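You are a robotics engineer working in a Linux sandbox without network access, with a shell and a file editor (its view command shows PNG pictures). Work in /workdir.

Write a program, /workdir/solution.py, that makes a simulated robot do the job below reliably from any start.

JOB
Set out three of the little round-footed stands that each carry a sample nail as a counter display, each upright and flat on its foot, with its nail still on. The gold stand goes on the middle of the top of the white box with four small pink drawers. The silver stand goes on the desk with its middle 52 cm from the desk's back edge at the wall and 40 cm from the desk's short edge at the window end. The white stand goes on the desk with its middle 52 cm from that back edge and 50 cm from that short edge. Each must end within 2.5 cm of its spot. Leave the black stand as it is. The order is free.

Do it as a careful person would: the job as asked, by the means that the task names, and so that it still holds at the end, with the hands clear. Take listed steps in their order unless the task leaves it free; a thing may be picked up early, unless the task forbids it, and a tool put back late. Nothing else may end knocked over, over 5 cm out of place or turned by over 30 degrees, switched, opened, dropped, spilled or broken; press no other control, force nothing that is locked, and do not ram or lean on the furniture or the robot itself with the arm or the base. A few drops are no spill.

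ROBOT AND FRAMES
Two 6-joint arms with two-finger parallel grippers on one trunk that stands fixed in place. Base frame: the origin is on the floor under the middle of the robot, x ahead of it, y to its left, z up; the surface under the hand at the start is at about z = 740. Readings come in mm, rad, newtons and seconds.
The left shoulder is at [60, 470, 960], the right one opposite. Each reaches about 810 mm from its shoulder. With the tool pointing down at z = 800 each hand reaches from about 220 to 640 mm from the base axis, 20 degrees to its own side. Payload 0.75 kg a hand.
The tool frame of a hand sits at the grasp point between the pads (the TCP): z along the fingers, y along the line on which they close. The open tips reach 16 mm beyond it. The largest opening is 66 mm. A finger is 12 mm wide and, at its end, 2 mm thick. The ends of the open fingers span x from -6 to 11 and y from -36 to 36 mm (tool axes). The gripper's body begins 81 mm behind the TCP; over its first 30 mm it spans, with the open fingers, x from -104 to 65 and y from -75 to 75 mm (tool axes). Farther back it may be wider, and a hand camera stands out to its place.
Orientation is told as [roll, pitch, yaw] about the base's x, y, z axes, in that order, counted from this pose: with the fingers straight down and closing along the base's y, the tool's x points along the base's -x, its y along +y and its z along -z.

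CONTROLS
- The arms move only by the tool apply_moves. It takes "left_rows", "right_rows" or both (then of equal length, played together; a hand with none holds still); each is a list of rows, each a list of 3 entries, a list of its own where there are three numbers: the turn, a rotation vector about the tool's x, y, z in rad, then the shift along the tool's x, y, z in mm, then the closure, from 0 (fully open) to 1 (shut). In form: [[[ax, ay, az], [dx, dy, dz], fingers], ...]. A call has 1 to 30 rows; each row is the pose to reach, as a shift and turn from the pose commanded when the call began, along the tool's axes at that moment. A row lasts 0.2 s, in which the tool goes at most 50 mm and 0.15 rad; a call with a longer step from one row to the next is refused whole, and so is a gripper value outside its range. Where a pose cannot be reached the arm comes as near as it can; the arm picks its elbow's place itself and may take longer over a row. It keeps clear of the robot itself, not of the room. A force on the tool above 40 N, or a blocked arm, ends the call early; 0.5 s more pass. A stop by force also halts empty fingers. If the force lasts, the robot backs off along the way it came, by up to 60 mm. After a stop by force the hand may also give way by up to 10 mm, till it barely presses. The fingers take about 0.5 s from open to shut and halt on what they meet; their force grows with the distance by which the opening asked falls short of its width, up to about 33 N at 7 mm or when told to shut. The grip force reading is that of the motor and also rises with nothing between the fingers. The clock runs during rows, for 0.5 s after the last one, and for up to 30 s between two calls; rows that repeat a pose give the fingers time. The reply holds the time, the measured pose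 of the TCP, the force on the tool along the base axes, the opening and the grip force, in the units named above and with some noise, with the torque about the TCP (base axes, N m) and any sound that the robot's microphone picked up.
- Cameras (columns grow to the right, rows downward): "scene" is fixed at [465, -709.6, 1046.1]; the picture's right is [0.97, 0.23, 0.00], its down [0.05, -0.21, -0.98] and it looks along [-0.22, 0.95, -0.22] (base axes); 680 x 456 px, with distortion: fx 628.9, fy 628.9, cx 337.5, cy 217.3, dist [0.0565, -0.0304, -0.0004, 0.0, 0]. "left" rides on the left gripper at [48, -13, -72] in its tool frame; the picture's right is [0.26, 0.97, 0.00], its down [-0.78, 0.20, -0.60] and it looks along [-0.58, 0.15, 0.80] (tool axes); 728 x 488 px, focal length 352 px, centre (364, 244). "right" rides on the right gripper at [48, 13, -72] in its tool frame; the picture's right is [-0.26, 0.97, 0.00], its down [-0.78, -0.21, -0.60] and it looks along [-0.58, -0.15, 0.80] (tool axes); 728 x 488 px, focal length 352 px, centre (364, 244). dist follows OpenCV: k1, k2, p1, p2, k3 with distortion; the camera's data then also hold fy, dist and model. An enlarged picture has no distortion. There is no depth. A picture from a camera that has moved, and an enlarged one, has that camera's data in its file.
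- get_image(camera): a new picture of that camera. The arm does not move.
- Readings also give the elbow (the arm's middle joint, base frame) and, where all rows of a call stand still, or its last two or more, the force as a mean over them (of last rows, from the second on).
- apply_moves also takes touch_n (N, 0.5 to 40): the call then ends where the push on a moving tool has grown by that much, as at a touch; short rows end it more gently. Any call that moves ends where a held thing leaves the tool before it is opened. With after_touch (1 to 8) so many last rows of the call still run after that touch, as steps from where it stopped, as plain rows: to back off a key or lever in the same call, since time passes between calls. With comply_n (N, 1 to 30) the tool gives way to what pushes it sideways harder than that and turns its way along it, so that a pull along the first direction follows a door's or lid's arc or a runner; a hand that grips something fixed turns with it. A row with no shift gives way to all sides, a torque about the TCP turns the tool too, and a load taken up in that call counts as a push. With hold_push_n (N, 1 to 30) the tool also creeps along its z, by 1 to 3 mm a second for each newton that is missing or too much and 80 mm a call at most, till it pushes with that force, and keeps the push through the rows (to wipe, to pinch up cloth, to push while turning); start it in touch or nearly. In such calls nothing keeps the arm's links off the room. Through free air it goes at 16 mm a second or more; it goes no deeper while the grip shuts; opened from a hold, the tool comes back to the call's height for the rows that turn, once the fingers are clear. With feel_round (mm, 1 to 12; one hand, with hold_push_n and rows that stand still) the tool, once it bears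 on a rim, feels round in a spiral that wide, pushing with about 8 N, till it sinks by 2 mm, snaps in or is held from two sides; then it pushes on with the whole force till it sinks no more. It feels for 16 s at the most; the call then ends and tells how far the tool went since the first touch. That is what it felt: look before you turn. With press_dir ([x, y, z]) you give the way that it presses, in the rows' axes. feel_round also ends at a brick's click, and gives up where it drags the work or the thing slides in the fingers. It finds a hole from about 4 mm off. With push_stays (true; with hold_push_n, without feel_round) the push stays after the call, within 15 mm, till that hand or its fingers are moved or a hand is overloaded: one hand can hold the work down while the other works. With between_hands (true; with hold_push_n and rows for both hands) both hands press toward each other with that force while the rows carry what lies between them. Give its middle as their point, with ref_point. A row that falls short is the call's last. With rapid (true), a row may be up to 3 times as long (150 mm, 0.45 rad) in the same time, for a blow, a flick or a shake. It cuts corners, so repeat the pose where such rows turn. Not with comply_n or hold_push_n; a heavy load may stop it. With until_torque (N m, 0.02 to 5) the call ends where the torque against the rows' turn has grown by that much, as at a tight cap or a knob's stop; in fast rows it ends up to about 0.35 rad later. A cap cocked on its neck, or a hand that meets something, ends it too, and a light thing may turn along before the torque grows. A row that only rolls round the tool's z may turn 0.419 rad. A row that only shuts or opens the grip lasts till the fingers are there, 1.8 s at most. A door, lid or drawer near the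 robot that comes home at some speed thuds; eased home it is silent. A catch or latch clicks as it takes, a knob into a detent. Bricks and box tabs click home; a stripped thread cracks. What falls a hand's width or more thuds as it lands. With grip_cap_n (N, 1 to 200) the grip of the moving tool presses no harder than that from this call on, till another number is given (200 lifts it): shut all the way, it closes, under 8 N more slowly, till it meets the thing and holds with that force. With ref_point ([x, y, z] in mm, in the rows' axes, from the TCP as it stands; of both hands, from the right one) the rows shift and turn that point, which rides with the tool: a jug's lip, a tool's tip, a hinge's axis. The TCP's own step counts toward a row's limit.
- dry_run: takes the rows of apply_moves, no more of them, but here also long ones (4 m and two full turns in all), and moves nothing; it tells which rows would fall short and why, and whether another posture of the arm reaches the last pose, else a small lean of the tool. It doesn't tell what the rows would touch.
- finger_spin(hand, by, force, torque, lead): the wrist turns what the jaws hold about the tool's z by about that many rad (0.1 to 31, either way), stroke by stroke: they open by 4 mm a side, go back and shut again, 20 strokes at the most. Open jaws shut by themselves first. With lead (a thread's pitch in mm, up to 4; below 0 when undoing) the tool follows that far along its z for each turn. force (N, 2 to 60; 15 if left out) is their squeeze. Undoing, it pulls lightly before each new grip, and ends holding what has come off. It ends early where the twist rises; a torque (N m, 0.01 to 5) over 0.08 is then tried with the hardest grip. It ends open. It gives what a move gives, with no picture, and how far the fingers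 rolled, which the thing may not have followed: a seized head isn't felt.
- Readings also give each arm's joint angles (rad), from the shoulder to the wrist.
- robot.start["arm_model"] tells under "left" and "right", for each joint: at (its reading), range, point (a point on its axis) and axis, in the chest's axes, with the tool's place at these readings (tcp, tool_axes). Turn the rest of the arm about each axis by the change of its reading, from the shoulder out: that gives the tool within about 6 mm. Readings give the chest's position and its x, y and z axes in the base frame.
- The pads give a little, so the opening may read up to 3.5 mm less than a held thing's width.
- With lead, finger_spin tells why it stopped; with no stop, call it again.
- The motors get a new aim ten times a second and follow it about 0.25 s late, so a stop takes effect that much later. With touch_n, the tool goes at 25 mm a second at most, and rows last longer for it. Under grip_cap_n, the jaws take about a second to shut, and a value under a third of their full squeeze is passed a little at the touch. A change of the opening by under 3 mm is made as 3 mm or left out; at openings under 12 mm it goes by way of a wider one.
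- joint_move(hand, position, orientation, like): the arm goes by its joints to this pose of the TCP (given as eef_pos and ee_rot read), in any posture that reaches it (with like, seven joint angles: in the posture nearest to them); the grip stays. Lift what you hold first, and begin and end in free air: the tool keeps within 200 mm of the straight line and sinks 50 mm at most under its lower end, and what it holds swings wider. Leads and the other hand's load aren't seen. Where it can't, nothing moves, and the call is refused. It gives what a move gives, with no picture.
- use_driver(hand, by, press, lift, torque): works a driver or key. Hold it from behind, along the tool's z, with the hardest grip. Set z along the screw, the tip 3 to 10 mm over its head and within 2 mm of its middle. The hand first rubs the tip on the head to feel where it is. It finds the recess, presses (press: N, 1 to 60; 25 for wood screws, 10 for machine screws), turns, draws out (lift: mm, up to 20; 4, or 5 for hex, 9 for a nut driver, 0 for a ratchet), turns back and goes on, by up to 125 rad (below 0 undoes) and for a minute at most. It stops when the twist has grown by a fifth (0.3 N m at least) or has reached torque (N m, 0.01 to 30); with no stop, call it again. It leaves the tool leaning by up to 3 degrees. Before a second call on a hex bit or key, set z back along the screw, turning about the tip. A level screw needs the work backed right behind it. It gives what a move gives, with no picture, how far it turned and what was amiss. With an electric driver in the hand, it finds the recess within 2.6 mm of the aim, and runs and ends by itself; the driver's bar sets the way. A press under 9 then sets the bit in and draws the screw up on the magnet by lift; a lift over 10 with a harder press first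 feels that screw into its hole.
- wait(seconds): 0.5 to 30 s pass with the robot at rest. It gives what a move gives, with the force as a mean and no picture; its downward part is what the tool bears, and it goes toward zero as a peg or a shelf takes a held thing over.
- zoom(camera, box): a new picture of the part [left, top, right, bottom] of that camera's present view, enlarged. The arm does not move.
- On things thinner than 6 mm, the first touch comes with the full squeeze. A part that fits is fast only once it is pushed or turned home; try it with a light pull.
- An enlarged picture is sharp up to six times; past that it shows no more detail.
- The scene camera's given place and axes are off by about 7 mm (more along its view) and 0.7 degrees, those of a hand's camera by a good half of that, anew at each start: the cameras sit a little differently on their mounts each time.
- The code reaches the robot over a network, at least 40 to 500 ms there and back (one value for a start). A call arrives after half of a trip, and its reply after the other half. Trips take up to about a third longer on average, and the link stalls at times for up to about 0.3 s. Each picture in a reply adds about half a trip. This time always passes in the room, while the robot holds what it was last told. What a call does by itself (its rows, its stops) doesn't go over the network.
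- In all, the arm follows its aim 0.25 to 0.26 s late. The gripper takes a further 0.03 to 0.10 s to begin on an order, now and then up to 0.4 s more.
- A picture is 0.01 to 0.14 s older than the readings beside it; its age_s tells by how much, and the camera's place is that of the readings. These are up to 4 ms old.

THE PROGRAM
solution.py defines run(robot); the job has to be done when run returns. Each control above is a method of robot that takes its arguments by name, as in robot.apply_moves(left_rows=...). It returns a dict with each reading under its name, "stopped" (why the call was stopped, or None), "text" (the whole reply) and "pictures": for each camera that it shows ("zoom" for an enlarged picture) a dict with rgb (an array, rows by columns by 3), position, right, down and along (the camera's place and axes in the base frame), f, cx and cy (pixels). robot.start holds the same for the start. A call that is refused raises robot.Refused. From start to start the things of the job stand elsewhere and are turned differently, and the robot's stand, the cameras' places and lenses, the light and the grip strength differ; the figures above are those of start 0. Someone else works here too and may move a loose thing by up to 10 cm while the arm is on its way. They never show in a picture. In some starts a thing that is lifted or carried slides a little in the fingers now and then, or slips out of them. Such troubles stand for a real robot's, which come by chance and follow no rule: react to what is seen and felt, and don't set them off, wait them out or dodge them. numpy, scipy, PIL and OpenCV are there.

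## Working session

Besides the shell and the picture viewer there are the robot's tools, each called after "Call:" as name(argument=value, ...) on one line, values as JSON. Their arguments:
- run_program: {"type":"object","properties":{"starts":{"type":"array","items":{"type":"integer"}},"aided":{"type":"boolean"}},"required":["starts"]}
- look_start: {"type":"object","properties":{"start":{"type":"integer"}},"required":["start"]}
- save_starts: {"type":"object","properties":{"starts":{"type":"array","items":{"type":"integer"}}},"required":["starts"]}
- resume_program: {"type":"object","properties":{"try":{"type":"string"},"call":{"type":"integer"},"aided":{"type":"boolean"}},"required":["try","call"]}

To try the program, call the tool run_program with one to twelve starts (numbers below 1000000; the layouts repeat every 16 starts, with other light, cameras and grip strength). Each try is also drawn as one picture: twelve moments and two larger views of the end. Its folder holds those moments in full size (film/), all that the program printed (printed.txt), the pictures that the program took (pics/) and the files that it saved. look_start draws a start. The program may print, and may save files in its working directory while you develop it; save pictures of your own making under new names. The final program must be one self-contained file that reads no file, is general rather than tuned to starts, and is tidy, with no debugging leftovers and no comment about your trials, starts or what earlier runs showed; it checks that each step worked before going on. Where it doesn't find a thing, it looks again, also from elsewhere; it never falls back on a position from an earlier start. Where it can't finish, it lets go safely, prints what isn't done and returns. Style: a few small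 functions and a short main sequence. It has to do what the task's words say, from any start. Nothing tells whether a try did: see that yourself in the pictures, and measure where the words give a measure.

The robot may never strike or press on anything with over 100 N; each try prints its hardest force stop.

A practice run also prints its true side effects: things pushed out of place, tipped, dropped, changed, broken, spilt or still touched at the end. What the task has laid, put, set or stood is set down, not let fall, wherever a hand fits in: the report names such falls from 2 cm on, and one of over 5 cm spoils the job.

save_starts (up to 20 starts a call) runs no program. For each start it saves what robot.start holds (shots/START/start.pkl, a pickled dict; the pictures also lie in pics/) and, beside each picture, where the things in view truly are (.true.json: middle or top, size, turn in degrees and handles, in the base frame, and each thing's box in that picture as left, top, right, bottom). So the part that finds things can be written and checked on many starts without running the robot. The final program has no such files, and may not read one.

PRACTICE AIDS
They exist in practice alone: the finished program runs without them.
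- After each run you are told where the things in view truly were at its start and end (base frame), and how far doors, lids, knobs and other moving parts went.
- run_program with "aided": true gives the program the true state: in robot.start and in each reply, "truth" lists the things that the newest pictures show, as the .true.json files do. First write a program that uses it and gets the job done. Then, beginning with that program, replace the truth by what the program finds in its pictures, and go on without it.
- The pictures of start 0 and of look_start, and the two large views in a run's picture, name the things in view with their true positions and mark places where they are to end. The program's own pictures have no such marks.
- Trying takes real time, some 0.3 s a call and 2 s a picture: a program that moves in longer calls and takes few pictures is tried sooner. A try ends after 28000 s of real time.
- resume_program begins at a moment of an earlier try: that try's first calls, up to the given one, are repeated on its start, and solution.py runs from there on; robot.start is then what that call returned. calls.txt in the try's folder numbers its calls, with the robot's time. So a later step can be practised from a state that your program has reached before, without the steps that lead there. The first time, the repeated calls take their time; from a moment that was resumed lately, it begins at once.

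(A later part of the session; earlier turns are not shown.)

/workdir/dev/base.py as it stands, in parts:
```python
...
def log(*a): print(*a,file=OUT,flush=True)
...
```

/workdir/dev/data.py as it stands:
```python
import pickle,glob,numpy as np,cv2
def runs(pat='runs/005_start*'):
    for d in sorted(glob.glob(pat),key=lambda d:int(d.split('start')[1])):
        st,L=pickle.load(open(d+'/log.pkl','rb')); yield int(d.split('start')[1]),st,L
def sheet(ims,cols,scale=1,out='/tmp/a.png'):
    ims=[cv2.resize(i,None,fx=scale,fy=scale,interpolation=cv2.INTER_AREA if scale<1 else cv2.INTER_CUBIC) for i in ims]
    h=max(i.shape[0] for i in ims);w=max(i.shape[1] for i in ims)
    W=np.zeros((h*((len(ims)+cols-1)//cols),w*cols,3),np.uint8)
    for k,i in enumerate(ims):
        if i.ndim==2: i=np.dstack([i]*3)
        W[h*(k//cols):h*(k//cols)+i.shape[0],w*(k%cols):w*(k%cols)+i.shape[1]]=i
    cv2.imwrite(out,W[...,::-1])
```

View /tmp/a.png

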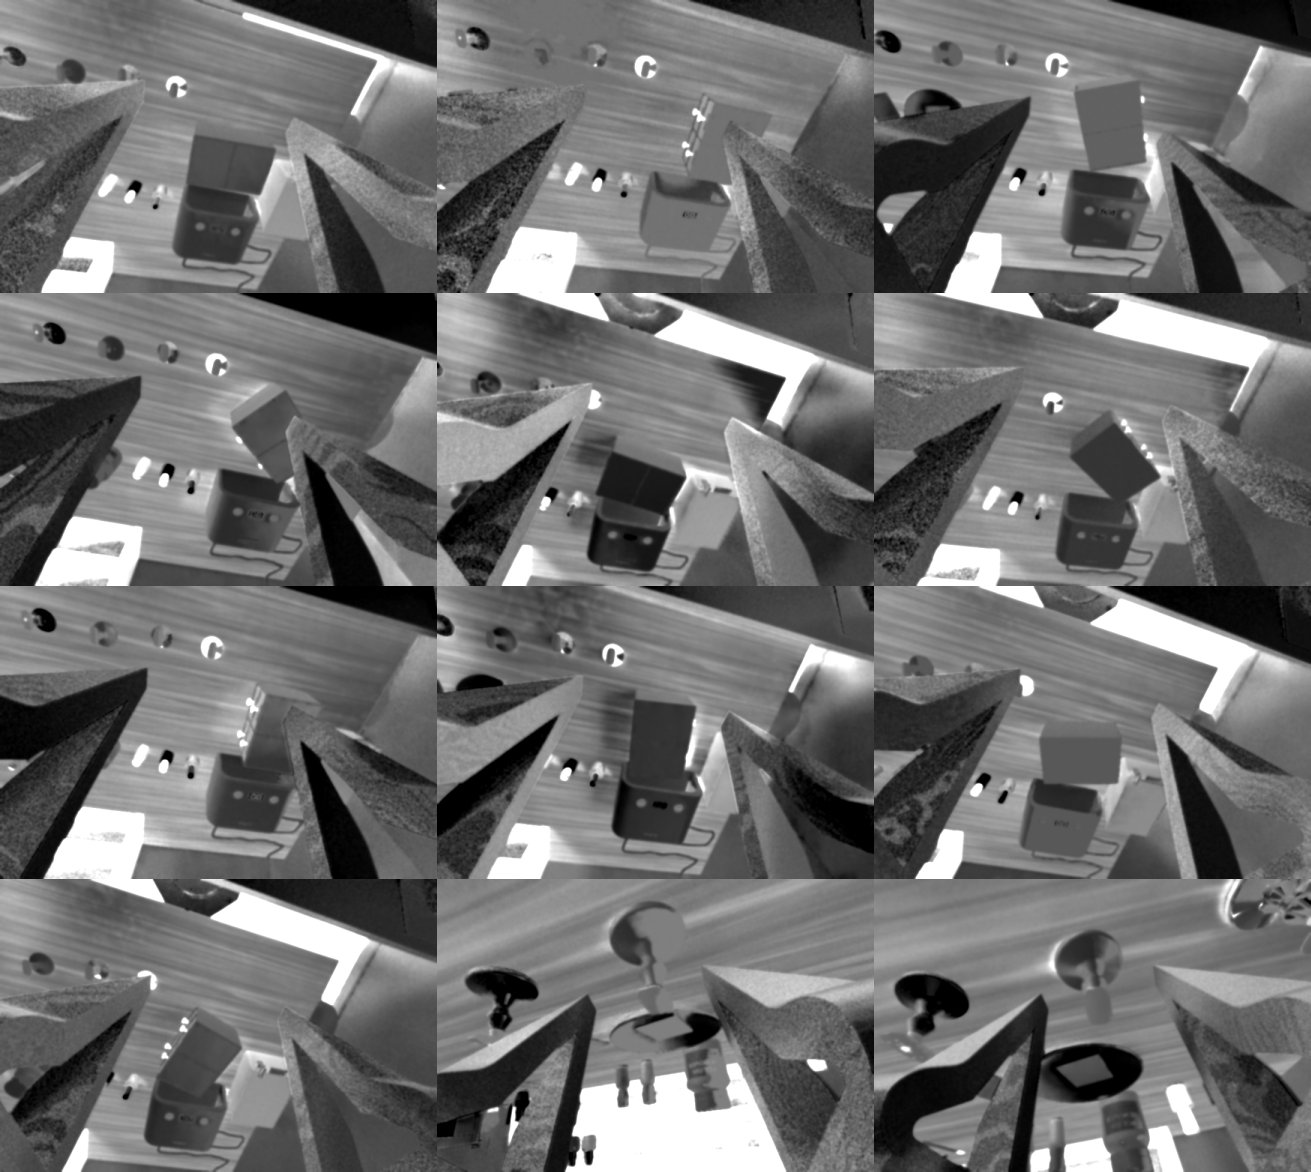

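View /tmp/b.png

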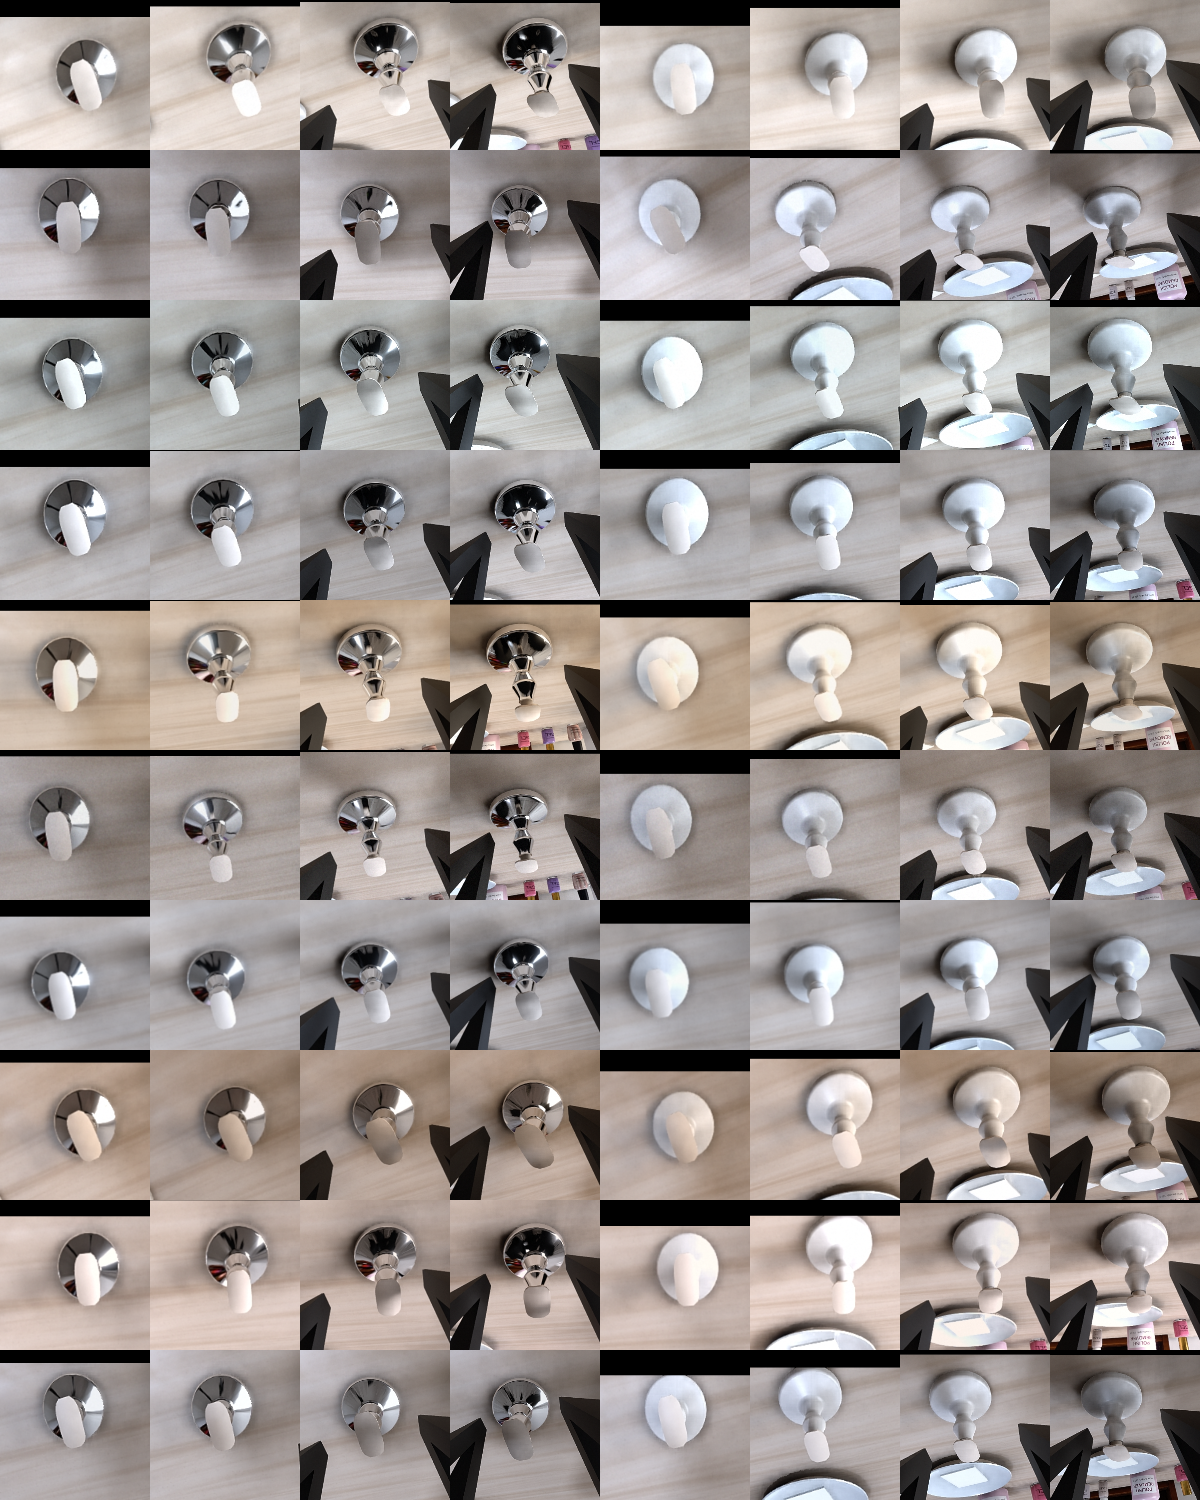

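```bash
cd /workdir
cat > dev/fing.py <<'E'
import sys; sys.path.insert(0,'dev')
from data import *
from scipy.spatial.transform import Rotation as Rot
from scipy.optimize import least_squares
from scipy.ndimage import map_coordinates
DOWN=np.diag([-1.,1,-1])
D=[]
for s,st,L in runs():
    for h in ['left','right']:
        R=Rot.from_euler('xyz',st[h+'_ee_rot']).as_matrix()@DOWN; c=st['pictures'][h]
        A=np.array([c['right'],c['down'],c['along']])@R; o=R.T@(c['position']-st[h+'_eef_pos'])
        ims=[e['pic']['rgb'] for e in L if e['hand']==h and e['read'][h+'_opening']>65]
        g=np.max([i.mean(2) for i in ims],0); m=(g<105).astype(np.uint8)
        sd=cv2.distanceTransform(1-m,cv2.DIST_L2,5)-cv2.distanceTransform(m,cv2.DIST_L2,5)
        cs,_=cv2.findContours(m,cv2.RETR_EXTERNAL,cv2.CHAIN_APPROX_NONE)
        hull=np.zeros_like(m)
        for side in (slice(0,364),slice(364,728)):
            mm=np.zeros_like(m); mm[100:330,side]=m[100:330,side]; mm[:,:90]=0; mm[:,640:]=0
            n,lab,stt,_=cv2.connectedComponentsWithStats(mm); k=1+np.argmax(stt[1:,4])
            cv2.fillConvexPoly(hull,cv2.convexHull(np.argwhere(lab==k)[:,::-1].astype(np.int32)),1)
        sd=cv2.distanceTransform(1-hull,cv2.DIST_L2,5)-cv2.distanceTransform(hull,cv2.DIST_L2,5)
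        D.append((s,h,A,o,sd,g))
def model(q,h):
    P=[]
    t=np.linspace(1,20,10)[:,None]
    for sg in(-1,1):
        P+=[(np.array([6,35,16])+t*[q[0],q[1],-1])*[1,sg,1], np.c_[np.linspace(-5,5,6),np.full(6,33*sg),np.full(6,16)], (np.array([-6,33,16])+t*[q[2],q[3],-1])*[1,sg,1]]
    return np.vstack(P)
def proj(P,A,o): q=(P-o)@A.T; return q[:,:2]/q[:,2:]*352.2+[363.5,243.5]
def res(x):
    out=[]
    for i,(s,h,A,o,sd,g) in enumerate(D):
        uv=proj(model(x[:4],h),A,o+x[4+3*i:7+3*i]); out.append(map_coordinates(sd,uv.T[::-1],order=1,mode='nearest'))
    return np.concatenate(out)
r=least_squares(res,np.r_[.35,.35,-.33,.03,np.zeros(3*len(D))],loss='soft_l1',x_scale=np.r_[[.02]*4,np.ones(3*len(D))],diff_step=None)
print(r.x[:4],np.sqrt(np.mean(r.fun**2))); X=r.x[4:].reshape(-1,3); print(np.round(X,1).tolist(),X.mean(0),X.std(0))
ims=[]
for i,(s,h,A,o,sd,g) in enumerate(D[:6]):
    im=np.dstack([g]*3).astype(np.uint8)
    for u,v in proj(model(r.x[:4],h),A,o+X[i]): cv2.circle(im,(int(round(u)),int(round(v))),1,(255,0,0),-1)
    for sg in(-1,1):
        P=np.array([[6,33,16],[6,35,16],[-6,33,16],[27,60,-40],[27,35,-40],[-26,35,-45]])*[1,sg,1]
        cv2.polylines(im,[cv2.convexHull(proj(P,A,o+X[i]).astype(np.int32))],True,(0,255,0))
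    ims.append(im)
sheet(ims,3,.7)
E
python3 dev/fing.py
```

```text
[ 0.23110859  0.30108896 -0.26087041  0.09901714] 1.4905887
[[-7.0, 1.7, 3.6], [-1.7, -0.8, 1.1], [-3.8, -1.2, 1.9], [-2.1, -1.7, -2.4], [3.0, -3.5, -1.8], [-5.3, 2.7, -0.9], [-6.3, 1.4, 6.4], [-2.1, -1.3, -1.1], [-2.1, -4.1, 1.0], [-5.2, 3.6, 3.9], [-7.7, -1.3, 0.8], [-2.4, 0.5, -1.7], [-4.6, -0.1, 1.3], [-3.3, -3.3, -2.4], [-2.3, -0.9, 2.9], [-1.7, -0.9, 3.2], [-2.6, 2.3, -3.4], [-3.2, -1.1, 0.4], [3.6, -0.7, -2.8], [-4.6, 1.7, -4.4]] [-3.07144172 -0.35773771  0.28069058] [2.74913068 2.02766825 2.75784936]
```

View /tmp/a.png

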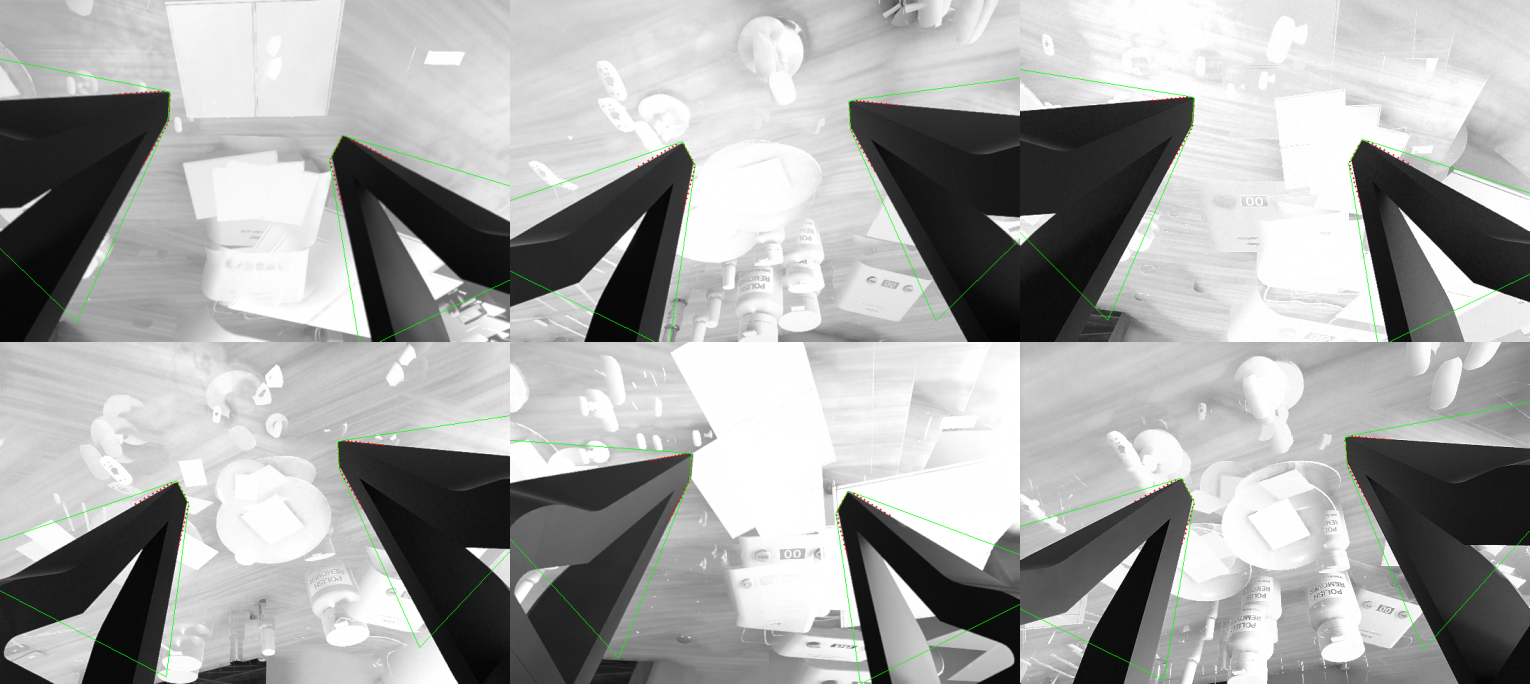

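```bash
cd /workdir; python3 - <<'E'
s=open('dev/fing.py').read()
s=s.replace("        sd=cv2.distanceTransform(1-hull,cv2.DIST_L2,5)-cv2.distanceTransform(hull,cv2.DIST_L2,5)\n","        sd=cv2.GaussianBlur(sd-.5*np.sign(sd),(0,0),1)\n").replace("g<105","g<125")
i=s.index('def model')
s=s[:i]+'''
X0=np.array([[-7.0, 1.7, 3.6], [-1.7, -0.8, 1.1], [-3.8, -1.2, 1.9], [-2.1, -1.7, -2.4], [3.0, -3.5, -1.8], [-5.3, 2.7, -0.9], [-6.3, 1.4, 6.4], [-2.1, -1.3, -1.1], [-2.1, -4.1, 1.0], [-5.2, 3.6, 3.9], [-7.7, -1.3, 0.8], [-2.4, 0.5, -1.7], [-4.6, -0.1, 1.3], [-3.3, -3.3, -2.4], [-2.3, -0.9, 2.9], [-1.7, -0.9, 3.2], [-2.6, 2.3, -3.4], [-3.2, -1.1, 0.4], [3.6, -0.7, -2.8], [-4.6, 1.7, -4.4]])+[2.5,0,0]
def model(q,h):
    P=[]
    t=np.linspace(1,30,10)[:,None]
    for sg in(-1,1):
        P+=[(np.array([2.5+q[4],q[5],16])+t*[q[0],q[1],-1])*[1,sg,1], np.c_[2.5+np.linspace(-4,4,6),np.full(6,q[6]*sg),np.full(6,16)], (np.array([2.5-q[4],q[6],16])+t*[q[2],q[3],-1])*[1,sg,1]]
    return np.vstack(P)
def proj(P,A,o): q=(P-o)@A.T; return q[:,:2]/q[:,2:]*352.2+[363.5,243.5]
def res(x):
    out=[]
    for i,(s,h,A,o,sd,g) in enumerate(D):
        uv=proj(model(x[:7],h),A,o+x[7+3*i:10+3*i]); out.append(map_coordinates(sd,uv.T[::-1],order=1,mode='nearest'))
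    return np.r_[np.concatenate(out),(x[6]-33)*100]
r=least_squares(res,np.r_[.3,.35,-.33,.03,6,35,33,X0.ravel()],loss='soft_l1',x_scale=np.r_[[.02]*4,np.ones(3+3*len(D))])
print(r.x[:7],np.sqrt(np.mean(r.fun**2))); X=r.x[7:].reshape(-1,3); print(np.round(X,1).tolist(),X.mean(0),X.std(0))
pickle.dump({(d[0],d[1]):x for d,x in zip(D,X)},open('dev/seat.pkl','wb'))
for h in ['left','right']: print(h,np.round(np.mean([d[2] for d in D if d[1]==h],0),4).tolist(),np.mean([d[3] for d in D if d[1]==h],0))
for s,st,L in runs():
  if s<3:
    for e in L[:3]+L[-2:]:
        h=e['hand'];R=Rot.from_euler('xyz',e['read'][h+'_ee_rot']).as_matrix()@DOWN; print(h,np.round(R.T@(e['pic']['position']-e['read'][h+'_eef_pos']),1),end=' ')
'''
open('dev/fing.py','w').write(s)
E
python3 dev/fing.py
```

```text
[ 0.23800663  0.32100361 -0.34161345  0.09094461  4.63022621 36.8992209
 32.9983391 ] 0.6859178461760417
[[-4.8, 1.7, 3.1], [0.4, -0.8, 1.0], [-1.7, -1.2, 1.9], [0.0, -1.7, -2.6], [5.2, -3.7, -2.4], [-3.4, 2.7, -0.8], [-4.0, 1.4, 5.5], [0.1, -1.4, -1.1], [0.1, -4.1, 0.4], [-2.9, 3.6, 3.2], [-5.8, -1.3, 0.6], [-0.1, 0.5, -2.4], [-2.3, 0.1, 1.2], [-1.0, -3.2, -3.2], [-0.2, -1.0, 2.9], [0.4, -0.8, 2.9], [-0.5, 2.2, -3.8], [-1.0, -1.1, -0.5], [5.9, -0.7, -3.8], [-2.3, 1.7, -5.1]] [-0.90517904 -0.36050275 -0.14694654] [2.78885214 2.03761278 2.80971319]
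left [[0.2564, 0.9666, -0.0002], [-0.7757, 0.2056, -0.5966], [-0.5766, 0.1531, 0.8025]] [ 48.15700892 -12.54370937 -72.42245747]
right [[-0.2561, 0.9667, -0.0008], [-0.7756, -0.206, -0.5966], [-0.5769, -0.1522, 0.8025]] [ 48.62537457  12.8651386  -71.99853782]
left [ 48.6 -13.3 -72.2] left [ 48.7 -13.5 -72.2] left [ 48.2 -13.6 -72.3] right [ 47.6  12.4 -71.7] right [ 47.5  12.6 -71.7] left [ 48.2 -12.5 -72.6] left [ 48.  -12.2 -72.4] left [ 48.2 -12.4 -72.1] right [ 48.6  12.8 -72.6] right [ 49.   12.8 -72.4] 
```

```bash
cd /workdir
cat > dev/vis.py <<'E'
import cv2
import numpy as np
from scipy.spatial.transform import Rotation

DESK_Z = 740.0
BOX_SIZE = np.array([168.0, 102.0, 91.0])
FOOT_RADIUS = 22.0
UP = np.array([0.0, 0.0, 1.0])


def unit(v):
    return v / np.linalg.norm(v, axis=-1, keepdims=True)


def heading(angle):
    return np.stack([np.cos(angle), np.sin(angle), np.zeros_like(angle)], -1)


def grid(*axes):
    return np.stack(np.meshgrid(*axes, indexing="ij"), -1).reshape(-1, len(axes))


def maximise(score, trials, rounds=30, size=200):
    """Breed the best of the trial parameter rows; return the best row and its score."""
    rng = np.random.default_rng(0)
    values = np.concatenate([score(part) for part in np.array_split(trials, len(trials) // 4000 + 1)])
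    for _ in range(rounds):
        keep = np.argsort(-values)[:size // 4]
        a, b, c = trials[rng.choice(keep, (3, size))]
        fresh = a + rng.uniform(0.05, 0.8, (size, 1)) * (b - c)
        trials, values = np.vstack([trials[keep], fresh]), np.r_[values[keep], score(fresh)]
    return trials[values.argmax()], values.max()


def around(guess, spread, count=3000):
    return guess + np.random.default_rng(0).uniform(-1, 1, (count, len(spread))) * spread


def gradient(channel, blur):
    """Slope per pixel, as a complex number (column + 1j * row)."""
    rows, columns = np.gradient(cv2.GaussianBlur(channel, (0, 0), blur))
    return columns + 1j * rows


def local_peak(size, blur):
    return cv2.dilate(size, np.ones((2 * round(1.5 * blur) + 1,) * 2))


def sample(field, pixels):
    """Field values at complex pixel places; zero outside the picture."""
    if np.iscomplexobj(field):
        return sample(field.real, pixels) + 1j * sample(field.imag, pixels)
    return cv2.remap(np.float32(field), np.float32(pixels.real), np.float32(pixels.imag), cv2.INTER_LINEAR)


class View:
    """A hand camera's picture, with its place and axes."""

    def __init__(self, picture):
        self.rgb = np.float32(picture["rgb"])
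        self.f, self.centre = picture["f"], complex(picture["cx"] - 0.5, picture["cy"] - 0.5)
        self.pos = np.array(picture["position"], float)
        self.axes = np.array([picture["right"], picture["down"], picture["along"]], float)
        logs = np.log(self.rgb + 15)
        self.light, self.warmth = logs.mean(2), logs[..., 0] - logs[..., 2]
        self.free = np.pad(np.ones(np.subtract(self.light.shape, 6), np.float32), 3)

    def project(self, points):
        seen = (points - self.pos) @ self.axes.T
        return self.centre + self.f * (seen[..., 0] + 1j * seen[..., 1]) / np.maximum(seen[..., 2], 1)

    def hide(self, points):
        pixels = self.project(points)
        hull = cv2.convexHull(np.int32(np.c_[pixels.real, pixels.imag]))
        cv2.fillConvexPoly(self.free, hull, 0)
        cv2.polylines(self.free, [hull], True, 0, round(self.f / 25))

    def edges(self, blur):
        """Edge strength (0 to 1) whose phase is twice the direction across the edge."""
        field = gradient(self.light, blur) ** 2 + (2.5 * gradient(self.warmth, blur)) ** 2
        return self.free * field / (local_peak(abs(field), blur) + (0.012 / blur) ** 2)

    def match(self, edges, points, tangents):
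        """How well each outline point lies on an edge that runs along its tangent (-1 to 1)."""
        pixels = self.project(points)
        along = self.project(points + tangents) - pixels
        return -(sample(edges, pixels) * np.exp(-2j * np.angle(along))).real


def finger_edges(side, opening):
    """Corners of a finger's silhouette in the tool frame: root, tip, tip, root."""
    corners = np.array([[22.6, 24.8, -49], [7.1, 3.9, 16], [7.1, 0, 16], [-2.1, 0, 16], [-27.7, 6.8, -59]])
    return (corners + [0, opening / 2, 0]) * [1, side, 1]


def camera_seat(view, tcp, tool, opening):
    """How far the camera truly sits from its given place (tool axes), from the fingertips."""
    points, outward = [], []
    for side in (-1, 1):
        root, tip, inner, lower, lower_root = finger_edges(side, opening)
        for start, end, share, count in (tip, root, 0.4, 12), (inner, lower, 1, 6), (lower, lower_root, 0.4, 12):
            line = np.linspace(start, start + share * (end - start), count + 2)[1:-1] @ tool.T + tcp
            pixels = view.project(line)
            normal = 1j * (pixels[-1] - pixels[0])
            inside = view.project(tool @ np.mean([tip, root, lower, lower_root], 0) + tcp) - pixels[0]
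            points += list(line)
            outward += [-normal / abs(normal) * np.sign((inside / normal).real)] * count
    seat = np.zeros(3)
    for blur, spread in (5, 13), (1.5, 2):
        slope = gradient(view.light, blur)
        slope = slope / (local_peak(abs(slope), blur) + 0.2 / blur)

        def score(shifts):
            pixels = view.project(np.array(points) - (shifts @ tool.T)[:, None])
            return (sample(slope, pixels) * np.conj(outward)).real.mean(1)

        seat, fit = maximise(score, around(seat, [spread] * 3))
    return seat, fit
E
cat >> dev/data.py <<'E'
from scipy.spatial.transform import Rotation as Rot
def toolpose(e):
    h=e['hand']; r=e['read']; return np.array(r[h+'_eef_pos'],float),Rot.from_euler('xyz',r[h+'_ee_rot']).as_matrix()@np.diag([-1.,1,-1]),r[h+'_opening']
def mkview(V,e,seat):
    v=V.View(e['pic']); p,R,o=toolpose(e); v.pos+=R@seat; v.tcp=p
    for sd in(-1,1): v.hide(np.vstack([V.finger_edges(sd,o),[-10,sd*(o/2+40),-75]])@R.T+p)
    return v
def dots(im,px,col=(255,0,0),r=1):
    for z in np.ravel(px):
        if abs(z)<3000: cv2.circle(im,(int(round(z.real)),int(round(z.imag))),r,col,-1)
E
cat > dev/t_seat.py <<'E'
import sys; sys.path.insert(0,'dev')
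from data import *
import vis as V,time
S=pickle.load(open('dev/seat.pkl','rb')); ims=[]
for s,st,L in runs():
    out=[]
    for e in L:
        if e['tag'].split()[0] in('sA','sR','top','near'):
            t=time.time(); seat,fit=V.camera_seat(V.View(e['pic']),*toolpose(e)); out.append(f"{np.linalg.norm(seat-S[s,e['hand']]):.1f}/{fit:.2f}")
    print(s,*out,round(time.time()-t,2))
for s,st,L in runs('runs/004_start*'):
    for e in L:
        seat,fit=V.camera_seat(V.View(e['pic']),*toolpose(e)); print(e['hand'],toolpose(e)[2],np.round(seat,1),round(fit,2))
        v=mkview(V,e,seat); im=e['pic']['rgb'].copy(); im[...,0]=np.where(v.free>0,im[...,0],150); ims.append(im)
sheet([ims[i] for i in(0,1,4,6,10,12)],3,.5)
E
python3 dev/t_seat.py
```

```text
1 0.6/0.66 0.5/0.65 0.2/0.66 0.6/0.65 0.3/0.62 0.3/0.63 0.3/0.63 0.4/0.61 0.08
2 0.4/0.66 0.4/0.57 0.5/0.65 0.6/0.65 0.6/0.65 0.4/0.64 0.3/0.65 1.1/0.67 0.07
3 0.6/0.56 0.6/0.64 0.2/0.59 0.7/0.57 0.3/0.61 0.5/0.63 0.4/0.65 0.4/0.61 0.07
5 0.1/0.54 0.3/0.58 0.1/0.48 0.3/0.65 0.3/0.65 0.5/0.65 0.4/0.64 0.4/0.60 0.08
6 0.3/0.61 0.4/0.64 0.2/0.62 0.8/0.55 0.5/0.54 0.4/0.56 0.6/0.56 0.5/0.57 0.07
7 0.5/0.66 0.1/0.61 0.3/0.57 0.8/0.62 0.5/0.59 0.5/0.61 0.6/0.62 0.7/0.58 0.08
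8 0.6/0.51 0.8/0.46 0.5/0.53 0.8/0.62 0.5/0.63 0.6/0.63 0.2/0.63 0.6/0.59 0.08
11 0.7/0.66 0.7/0.67 0.5/0.68 0.6/0.67 0.7/0.68 0.7/0.67 0.8/0.68 1.1/0.66 0.08
14 0.1/0.63 0.3/0.61 0.3/0.63 0.8/0.54 0.5/0.54 0.6/0.58 0.5/0.55 0.4/0.53 0.07
15 0.4/0.66 0.2/0.57 0.2/0.60 0.5/0.63 0.2/0.59 0.5/0.60 0.4/0.61 0.6/0.57 0.08
left 65.9 [ 0.1 -0.4  7.5] 0.64
left 0.0 [ 29.7 -10.4 -47.9] 0.24
left 0.0 [ 22.2  -7.4 -32.8] 0.22
left 0.0 [ 25.8  -9.4 -41.3] 0.24
left 33.0 [ 0.1 -0.3  7.8] 0.62
left 65.9 [ 0.2 -1.   7.4] 0.67
right 65.9 [-0.7 -3.8  3.7] 0.66
right 65.9 [-0.9 -4.1  3.6] 0.66
right 65.9 [-0.6 -4.2  3.5] 0.64
right 14.1 [-14.3  -6.   37.2] 0.38
right 13.8 [-7.9 -5.9 21.5] 0.38
right 13.4 [-11.7  -5.6  28.5] 0.38
right 46.1 [-1.6 -3.5  4.2] 0.63
right 65.9 [-1.1 -4.   3.4] 0.58
right 65.9 [-1. -4.  3.] 0.63
right 65.9 [-0.8 -4.1  3.6] 0.66
right 14.1 [-2.8 -4.6  7.8] 0.49
right 14.1 [-2.7 -4.5  8.5] 0.49
right 13.8 [-2.3 -4.2  5.9] 0.43
right 45.8 [-1.7 -4.   3.9] 0.53
```

View /tmp/a.png

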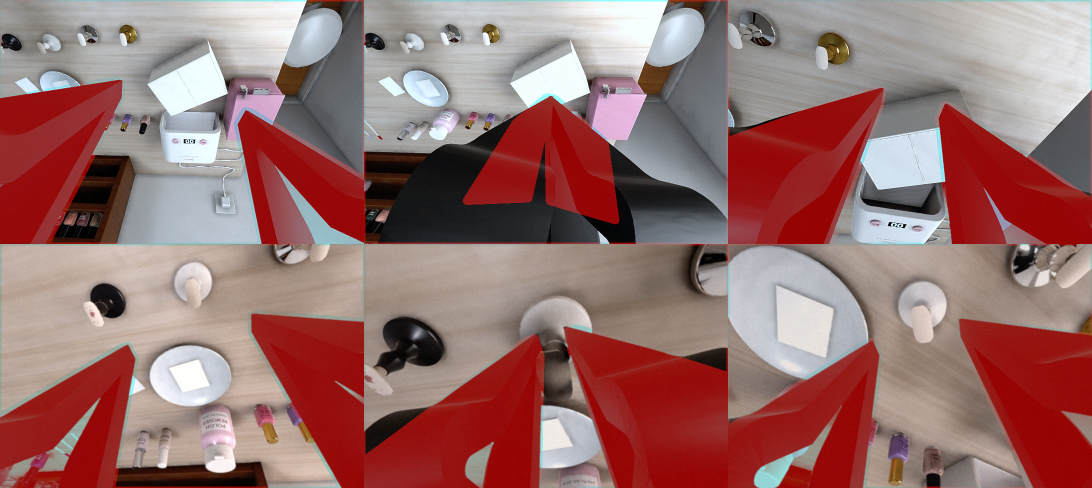

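```bash
cd /workdir; cat >> dev/vis.py <<'E'


def desk_colour(view):
    """Typical light and warmth of the desk's wood in this view."""
    pixels = view.project(grid(np.arange(280, 600, 10), np.arange(-350, 350, 10), [DESK_Z]))[None]
    seen = sample(view.free, pixels) > 0.99
    return [np.median(sample(channel, pixels)[seen]) for channel in (view.light, view.warmth)]


def border_fields(view, blur):
    """Steps onto the desk: from something darker, and from something greyer."""
    light, warmth = desk_colour(view)
    wood = np.float32(cv2.GaussianBlur(view.light, (0, 0), 1.5) > light - 0.25)
    smooth = cv2.GaussianBlur(view.warmth, (0, 0), 1.5)
    vivid = np.float32((smooth > warmth + 0.3) | (cv2.GaussianBlur(view.light, (0, 0), 1.5) < light - 1.1))
    brighter, warmer = gradient(np.exp(view.light - light), blur), gradient(view.warmth, blur)
    brighter *= local_peak(wood, blur) / (local_peak(abs(brighter), blur) + 0.06 / blur)
    warmer *= (1 - local_peak(vivid, 1.5 * blur)) / (local_peak(abs(warmer), blur) + 0.025 / blur)
    return view.free * brighter, view.free * warmer


def border_support(view, fields, points, inward):
    """Share of the line points that lie on a step onto the desk."""
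    pixels = view.project(points)
    normal = 1j * np.gradient(pixels, axis=-1)
    normal *= np.sign(((view.project(points + inward) - pixels) * normal.conj()).real)
    return np.max([(sample(field, pixels) * np.exp(-1j * np.angle(normal))).real for field in fields], 0).mean(-1)


def find_border(view, fields, axis, inward, place, spread, skew, span):
    """Best straight desk border across this base axis; returns its ends and its support."""
    def lines(rows):
        points = np.full((len(rows), 160, 3), DESK_Z)
        points[..., 1 - axis] = np.linspace(*span, 160)
        points[..., axis] = rows[:, :1] + rows[:, 1:] * np.linspace(-1, 1, 160)
        return points

    best, support = maximise(lambda rows: border_support(view, fields, lines(rows), inward * np.eye(3)[axis])
                             * (abs(rows - [place, 0]) <= [spread, skew]).all(1),
                             around([place, 0], [spread, skew]), rounds=15)
    return lines(best[None])[0, [0, -1]], support


def survey_desk(view):
    """Set the view's axes right by the desk's front, back and window-end edges; return where those lie."""
    places, spreads, skews = [220, 1100, 450], [170, 380, 250], [70, 130, 90]
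    given = view.axes
    for blur in 3, 1.3:
        brighter, warmer = border_fields(view, blur)
        across, deep = (places[2] - 600, places[2]), (places[0], places[1])
        searches = ([brighter], 0, 1), ([warmer], 0, -1), ([brighter, warmer], 1, -1)
        ends, support = zip(*[find_border(view, *search, *limits) for search, *limits
                              in zip(searches, places, spreads, skews, (across, across, deep))])
        planes = np.array([unit(np.cross(*(pair - view.pos))) for pair in ends])
        y = unit(np.cross(planes[0], planes[1]))
        x = unit(np.cross(y, planes[2]))
        x, y = x * np.sign(x[0]), y * np.sign(y[1])
        desk_axes = np.c_[x, y, np.cross(x, y)]
        view.axes, planes = view.axes @ desk_axes, planes @ desk_axes
        places = [view.pos[k] + n[2] * (view.pos[2] - DESK_Z) / n[k] for n, k in zip(planes, (0, 0, 1))]
        spreads = skews = [8, 20, 10]
    return np.array(places), np.array(support), Rotation.from_matrix(view.axes.T @ given).as_rotvec(degrees=True)
E
cat > dev/t_desk.py <<'E'
import sys; sys.path.insert(0,'dev')
from data import *
import vis as V,time
S=pickle.load(open('dev/seat.pkl','rb')); ims=[]
for s,st,L in runs():
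    for e in L[:3]:
        g=np.array(e['known']['gold practice stand']['centre']); true=np.array([g[0]-130,g[0]+660,g[1]+410])
        v=mkview(V,e,S[s,'left']); t=time.time(); pl,sup,rot=V.survey_desk(v)
        print(s,e['tag'],np.round(pl-true,1),'depth',round(pl[1]-pl[0]-790,1),np.round(sup,2),np.round(rot,1),round(time.time()-t,1))
        im=e['pic']['rgb'].copy()
        dots(im,v.project(V.grid(pl[:2],np.linspace(pl[2]-600,pl[2],30),[740]))); dots(im,v.project(V.grid(np.linspace(pl[0],pl[1],30),pl[2:],[740]))); ims.append(im)
sheet(ims[::3],3,.7)
E
python3 dev/t_desk.py
```

```text
1 sA [-32.3 -24.8  -9.3] depth 7.5 [0.45 0.43 0.35] [-0.2  2.4  0.7] 0.7
1 sB [-32.1 -18.6  -7.8] depth 13.5 [0.37 0.45 0.35] [0.2 2.3 0.6] 0.7
1 sC [-33.8 -30.2  -9.9] depth 3.5 [0.44 0.28 0.38] [-0.7  2.6  0.9] 0.7
2 sA [   7.8  -42.9 -116.4] depth -50.7 [0.43 0.37 0.16] [-0.6  2.2 -1.2] 0.7
2 sB [19.8 -8.3 -2.6] depth -28.1 [0.29 0.49 0.32] [-0.6  0.7 -1.5] 0.7
2 sC [  -1.6  -65.1 -133.3] depth -63.5 [0.36 0.35 0.35] [-1.   3.3 -1.3] 0.7
3 sA [  25.1   33.  -127.1] depth 7.9 [0.65 0.44 0.2 ] [-0.7 -0.4 -2.9] 0.7
3 sB [10.9 -8.2 -7.3] depth -19.1 [0.42 0.53 0.4 ] [-0.6  0.9 -2.9] 0.7
3 sC [140.5 495.1 -99.9] depth 354.6 [0.28 0.65 0.15] [ -0.1 -12.3  -2. ] 0.7
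5 sA [24.7 -5.2 -1.7] depth -29.8 [0.34 0.47 0.24] [-2.8  0.7 -0.3] 0.7
5 sB [19.   0.7 -4.5] depth -18.3 [0.31 0.51 0.35] [-2.9  0.4 -0.5] 0.7
5 sC [  40.3   42.  -126.2] depth 1.8 [0.3 0.4 0.2] [-2.8 -1.4 -0.5] 0.7
6 sA [-29.2  -7.9  -6.5] depth 21.3 [0.72 0.44 0.33] [-1.2  1.6  1.2] 0.7
6 sB [-30.3 -14.7  -0.1] depth 15.6 [0.69 0.2  0.26] [-0.5  1.9  1.3] 0.7
6 sC [-29.6 -98.4  -3.3] depth -68.8 [0.74 0.22 0.4 ] [-1.2  1.4  1.3] 0.7
7 sA [-27.5  -3.6 -10.5] depth 23.9 [0.7  0.45 0.21] [-1.8  1.2 -3.2] 0.8
7 sB [-28.1  -8.2   2.8] depth 19.8 [0.7  0.24 0.27] [-0.5  1.2 -3.2] 0.7
7 sC [-26.9 -92.2  -5.2] depth -65.3 [0.69 0.21 0.2 ] [-1.8  1.2 -3.1] 0.7
8 sA [14.4 -1.3  2.5] depth -15.7 [0.65 0.37 0.25] [-0.4 -0.7 -1.9] 0.7
8 sB [14.5  1.4  2. ] depth -13.1 [0.41 0.42 0.34] [-0.5 -1.  -1.9] 0.7
8 sC [-224.6 -376.6 -159.2] depth -152.0 [0.53 0.28 0.16] [-0.6 21.9 -1.8] 0.7
11 sA [ 30.   36.8 -23.2] depth 6.7 [0.37 0.49 0.29] [-0.9  1.6 -1.7] 0.7
11 sB [ 14.6 -20.6 -15.4] depth -35.2 [0.26 0.49 0.4 ] [ 0.2  3.6 -0.6] 0.7
11 sC [ 15.9 -21.  -14.7] depth -36.9 [0.38 0.4  0.28] [-1.2  3.7 -0.3] 0.7
14 sA [ -31.2 -100.6   -3.9] depth -69.4 [0.69 0.23 0.32] [0.2 1.5 1.9] 0.7
14 sB [-31.8 -13.2  -5. ] depth 18.6 [0.63 0.42 0.29] [0.2 1.6 1.9] 0.7
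14 sC [-30.  -99.5  -3.3] depth -69.5 [0.68 0.21 0.34] [-0.1  1.4  1.9] 0.7
15 sA [ -34.2 -106.1   -6.6] depth -71.9 [0.71 0.22 0.31] [1.5 1.9 1.4] 0.8
15 sB [-34.3 -18.1  -6.2] depth 16.1 [0.62 0.39 0.3 ] [1.6 1.9 1.4] 0.7
15 sC [ -33.6 -105.7   -5.3] depth -72.1 [0.71 0.22 0.37] [1.1 2.3 1.5] 0.8
```

```bash
cd /workdir; python3 - <<'E'
import sys; sys.path.insert(0,'dev')
from data import *
import vis as V
S=pickle.load(open('dev/seat.pkl','rb')); ims=[]
for s,st,L in runs():
  if s in(2,3,11):
    e=L[0]; v=mkview(V,e,S[s,'left']); b,w=V.border_fields(v,2)
    pl,sup,rot=V.survey_desk(v); im=e['pic']['rgb'].copy()
    dots(im,v.project(V.grid(pl[:2],np.linspace(pl[2]-600,pl[2],30),[740]))); dots(im,v.project(V.grid(np.linspace(pl[0],pl[1],30),pl[2:],[740]))); ims.append(im)
    ims.append(np.uint8(np.dstack([abs(b),abs(w),0*abs(w)])*255))
sheet(ims,2,.9)
E
```

```text
(no output)
```

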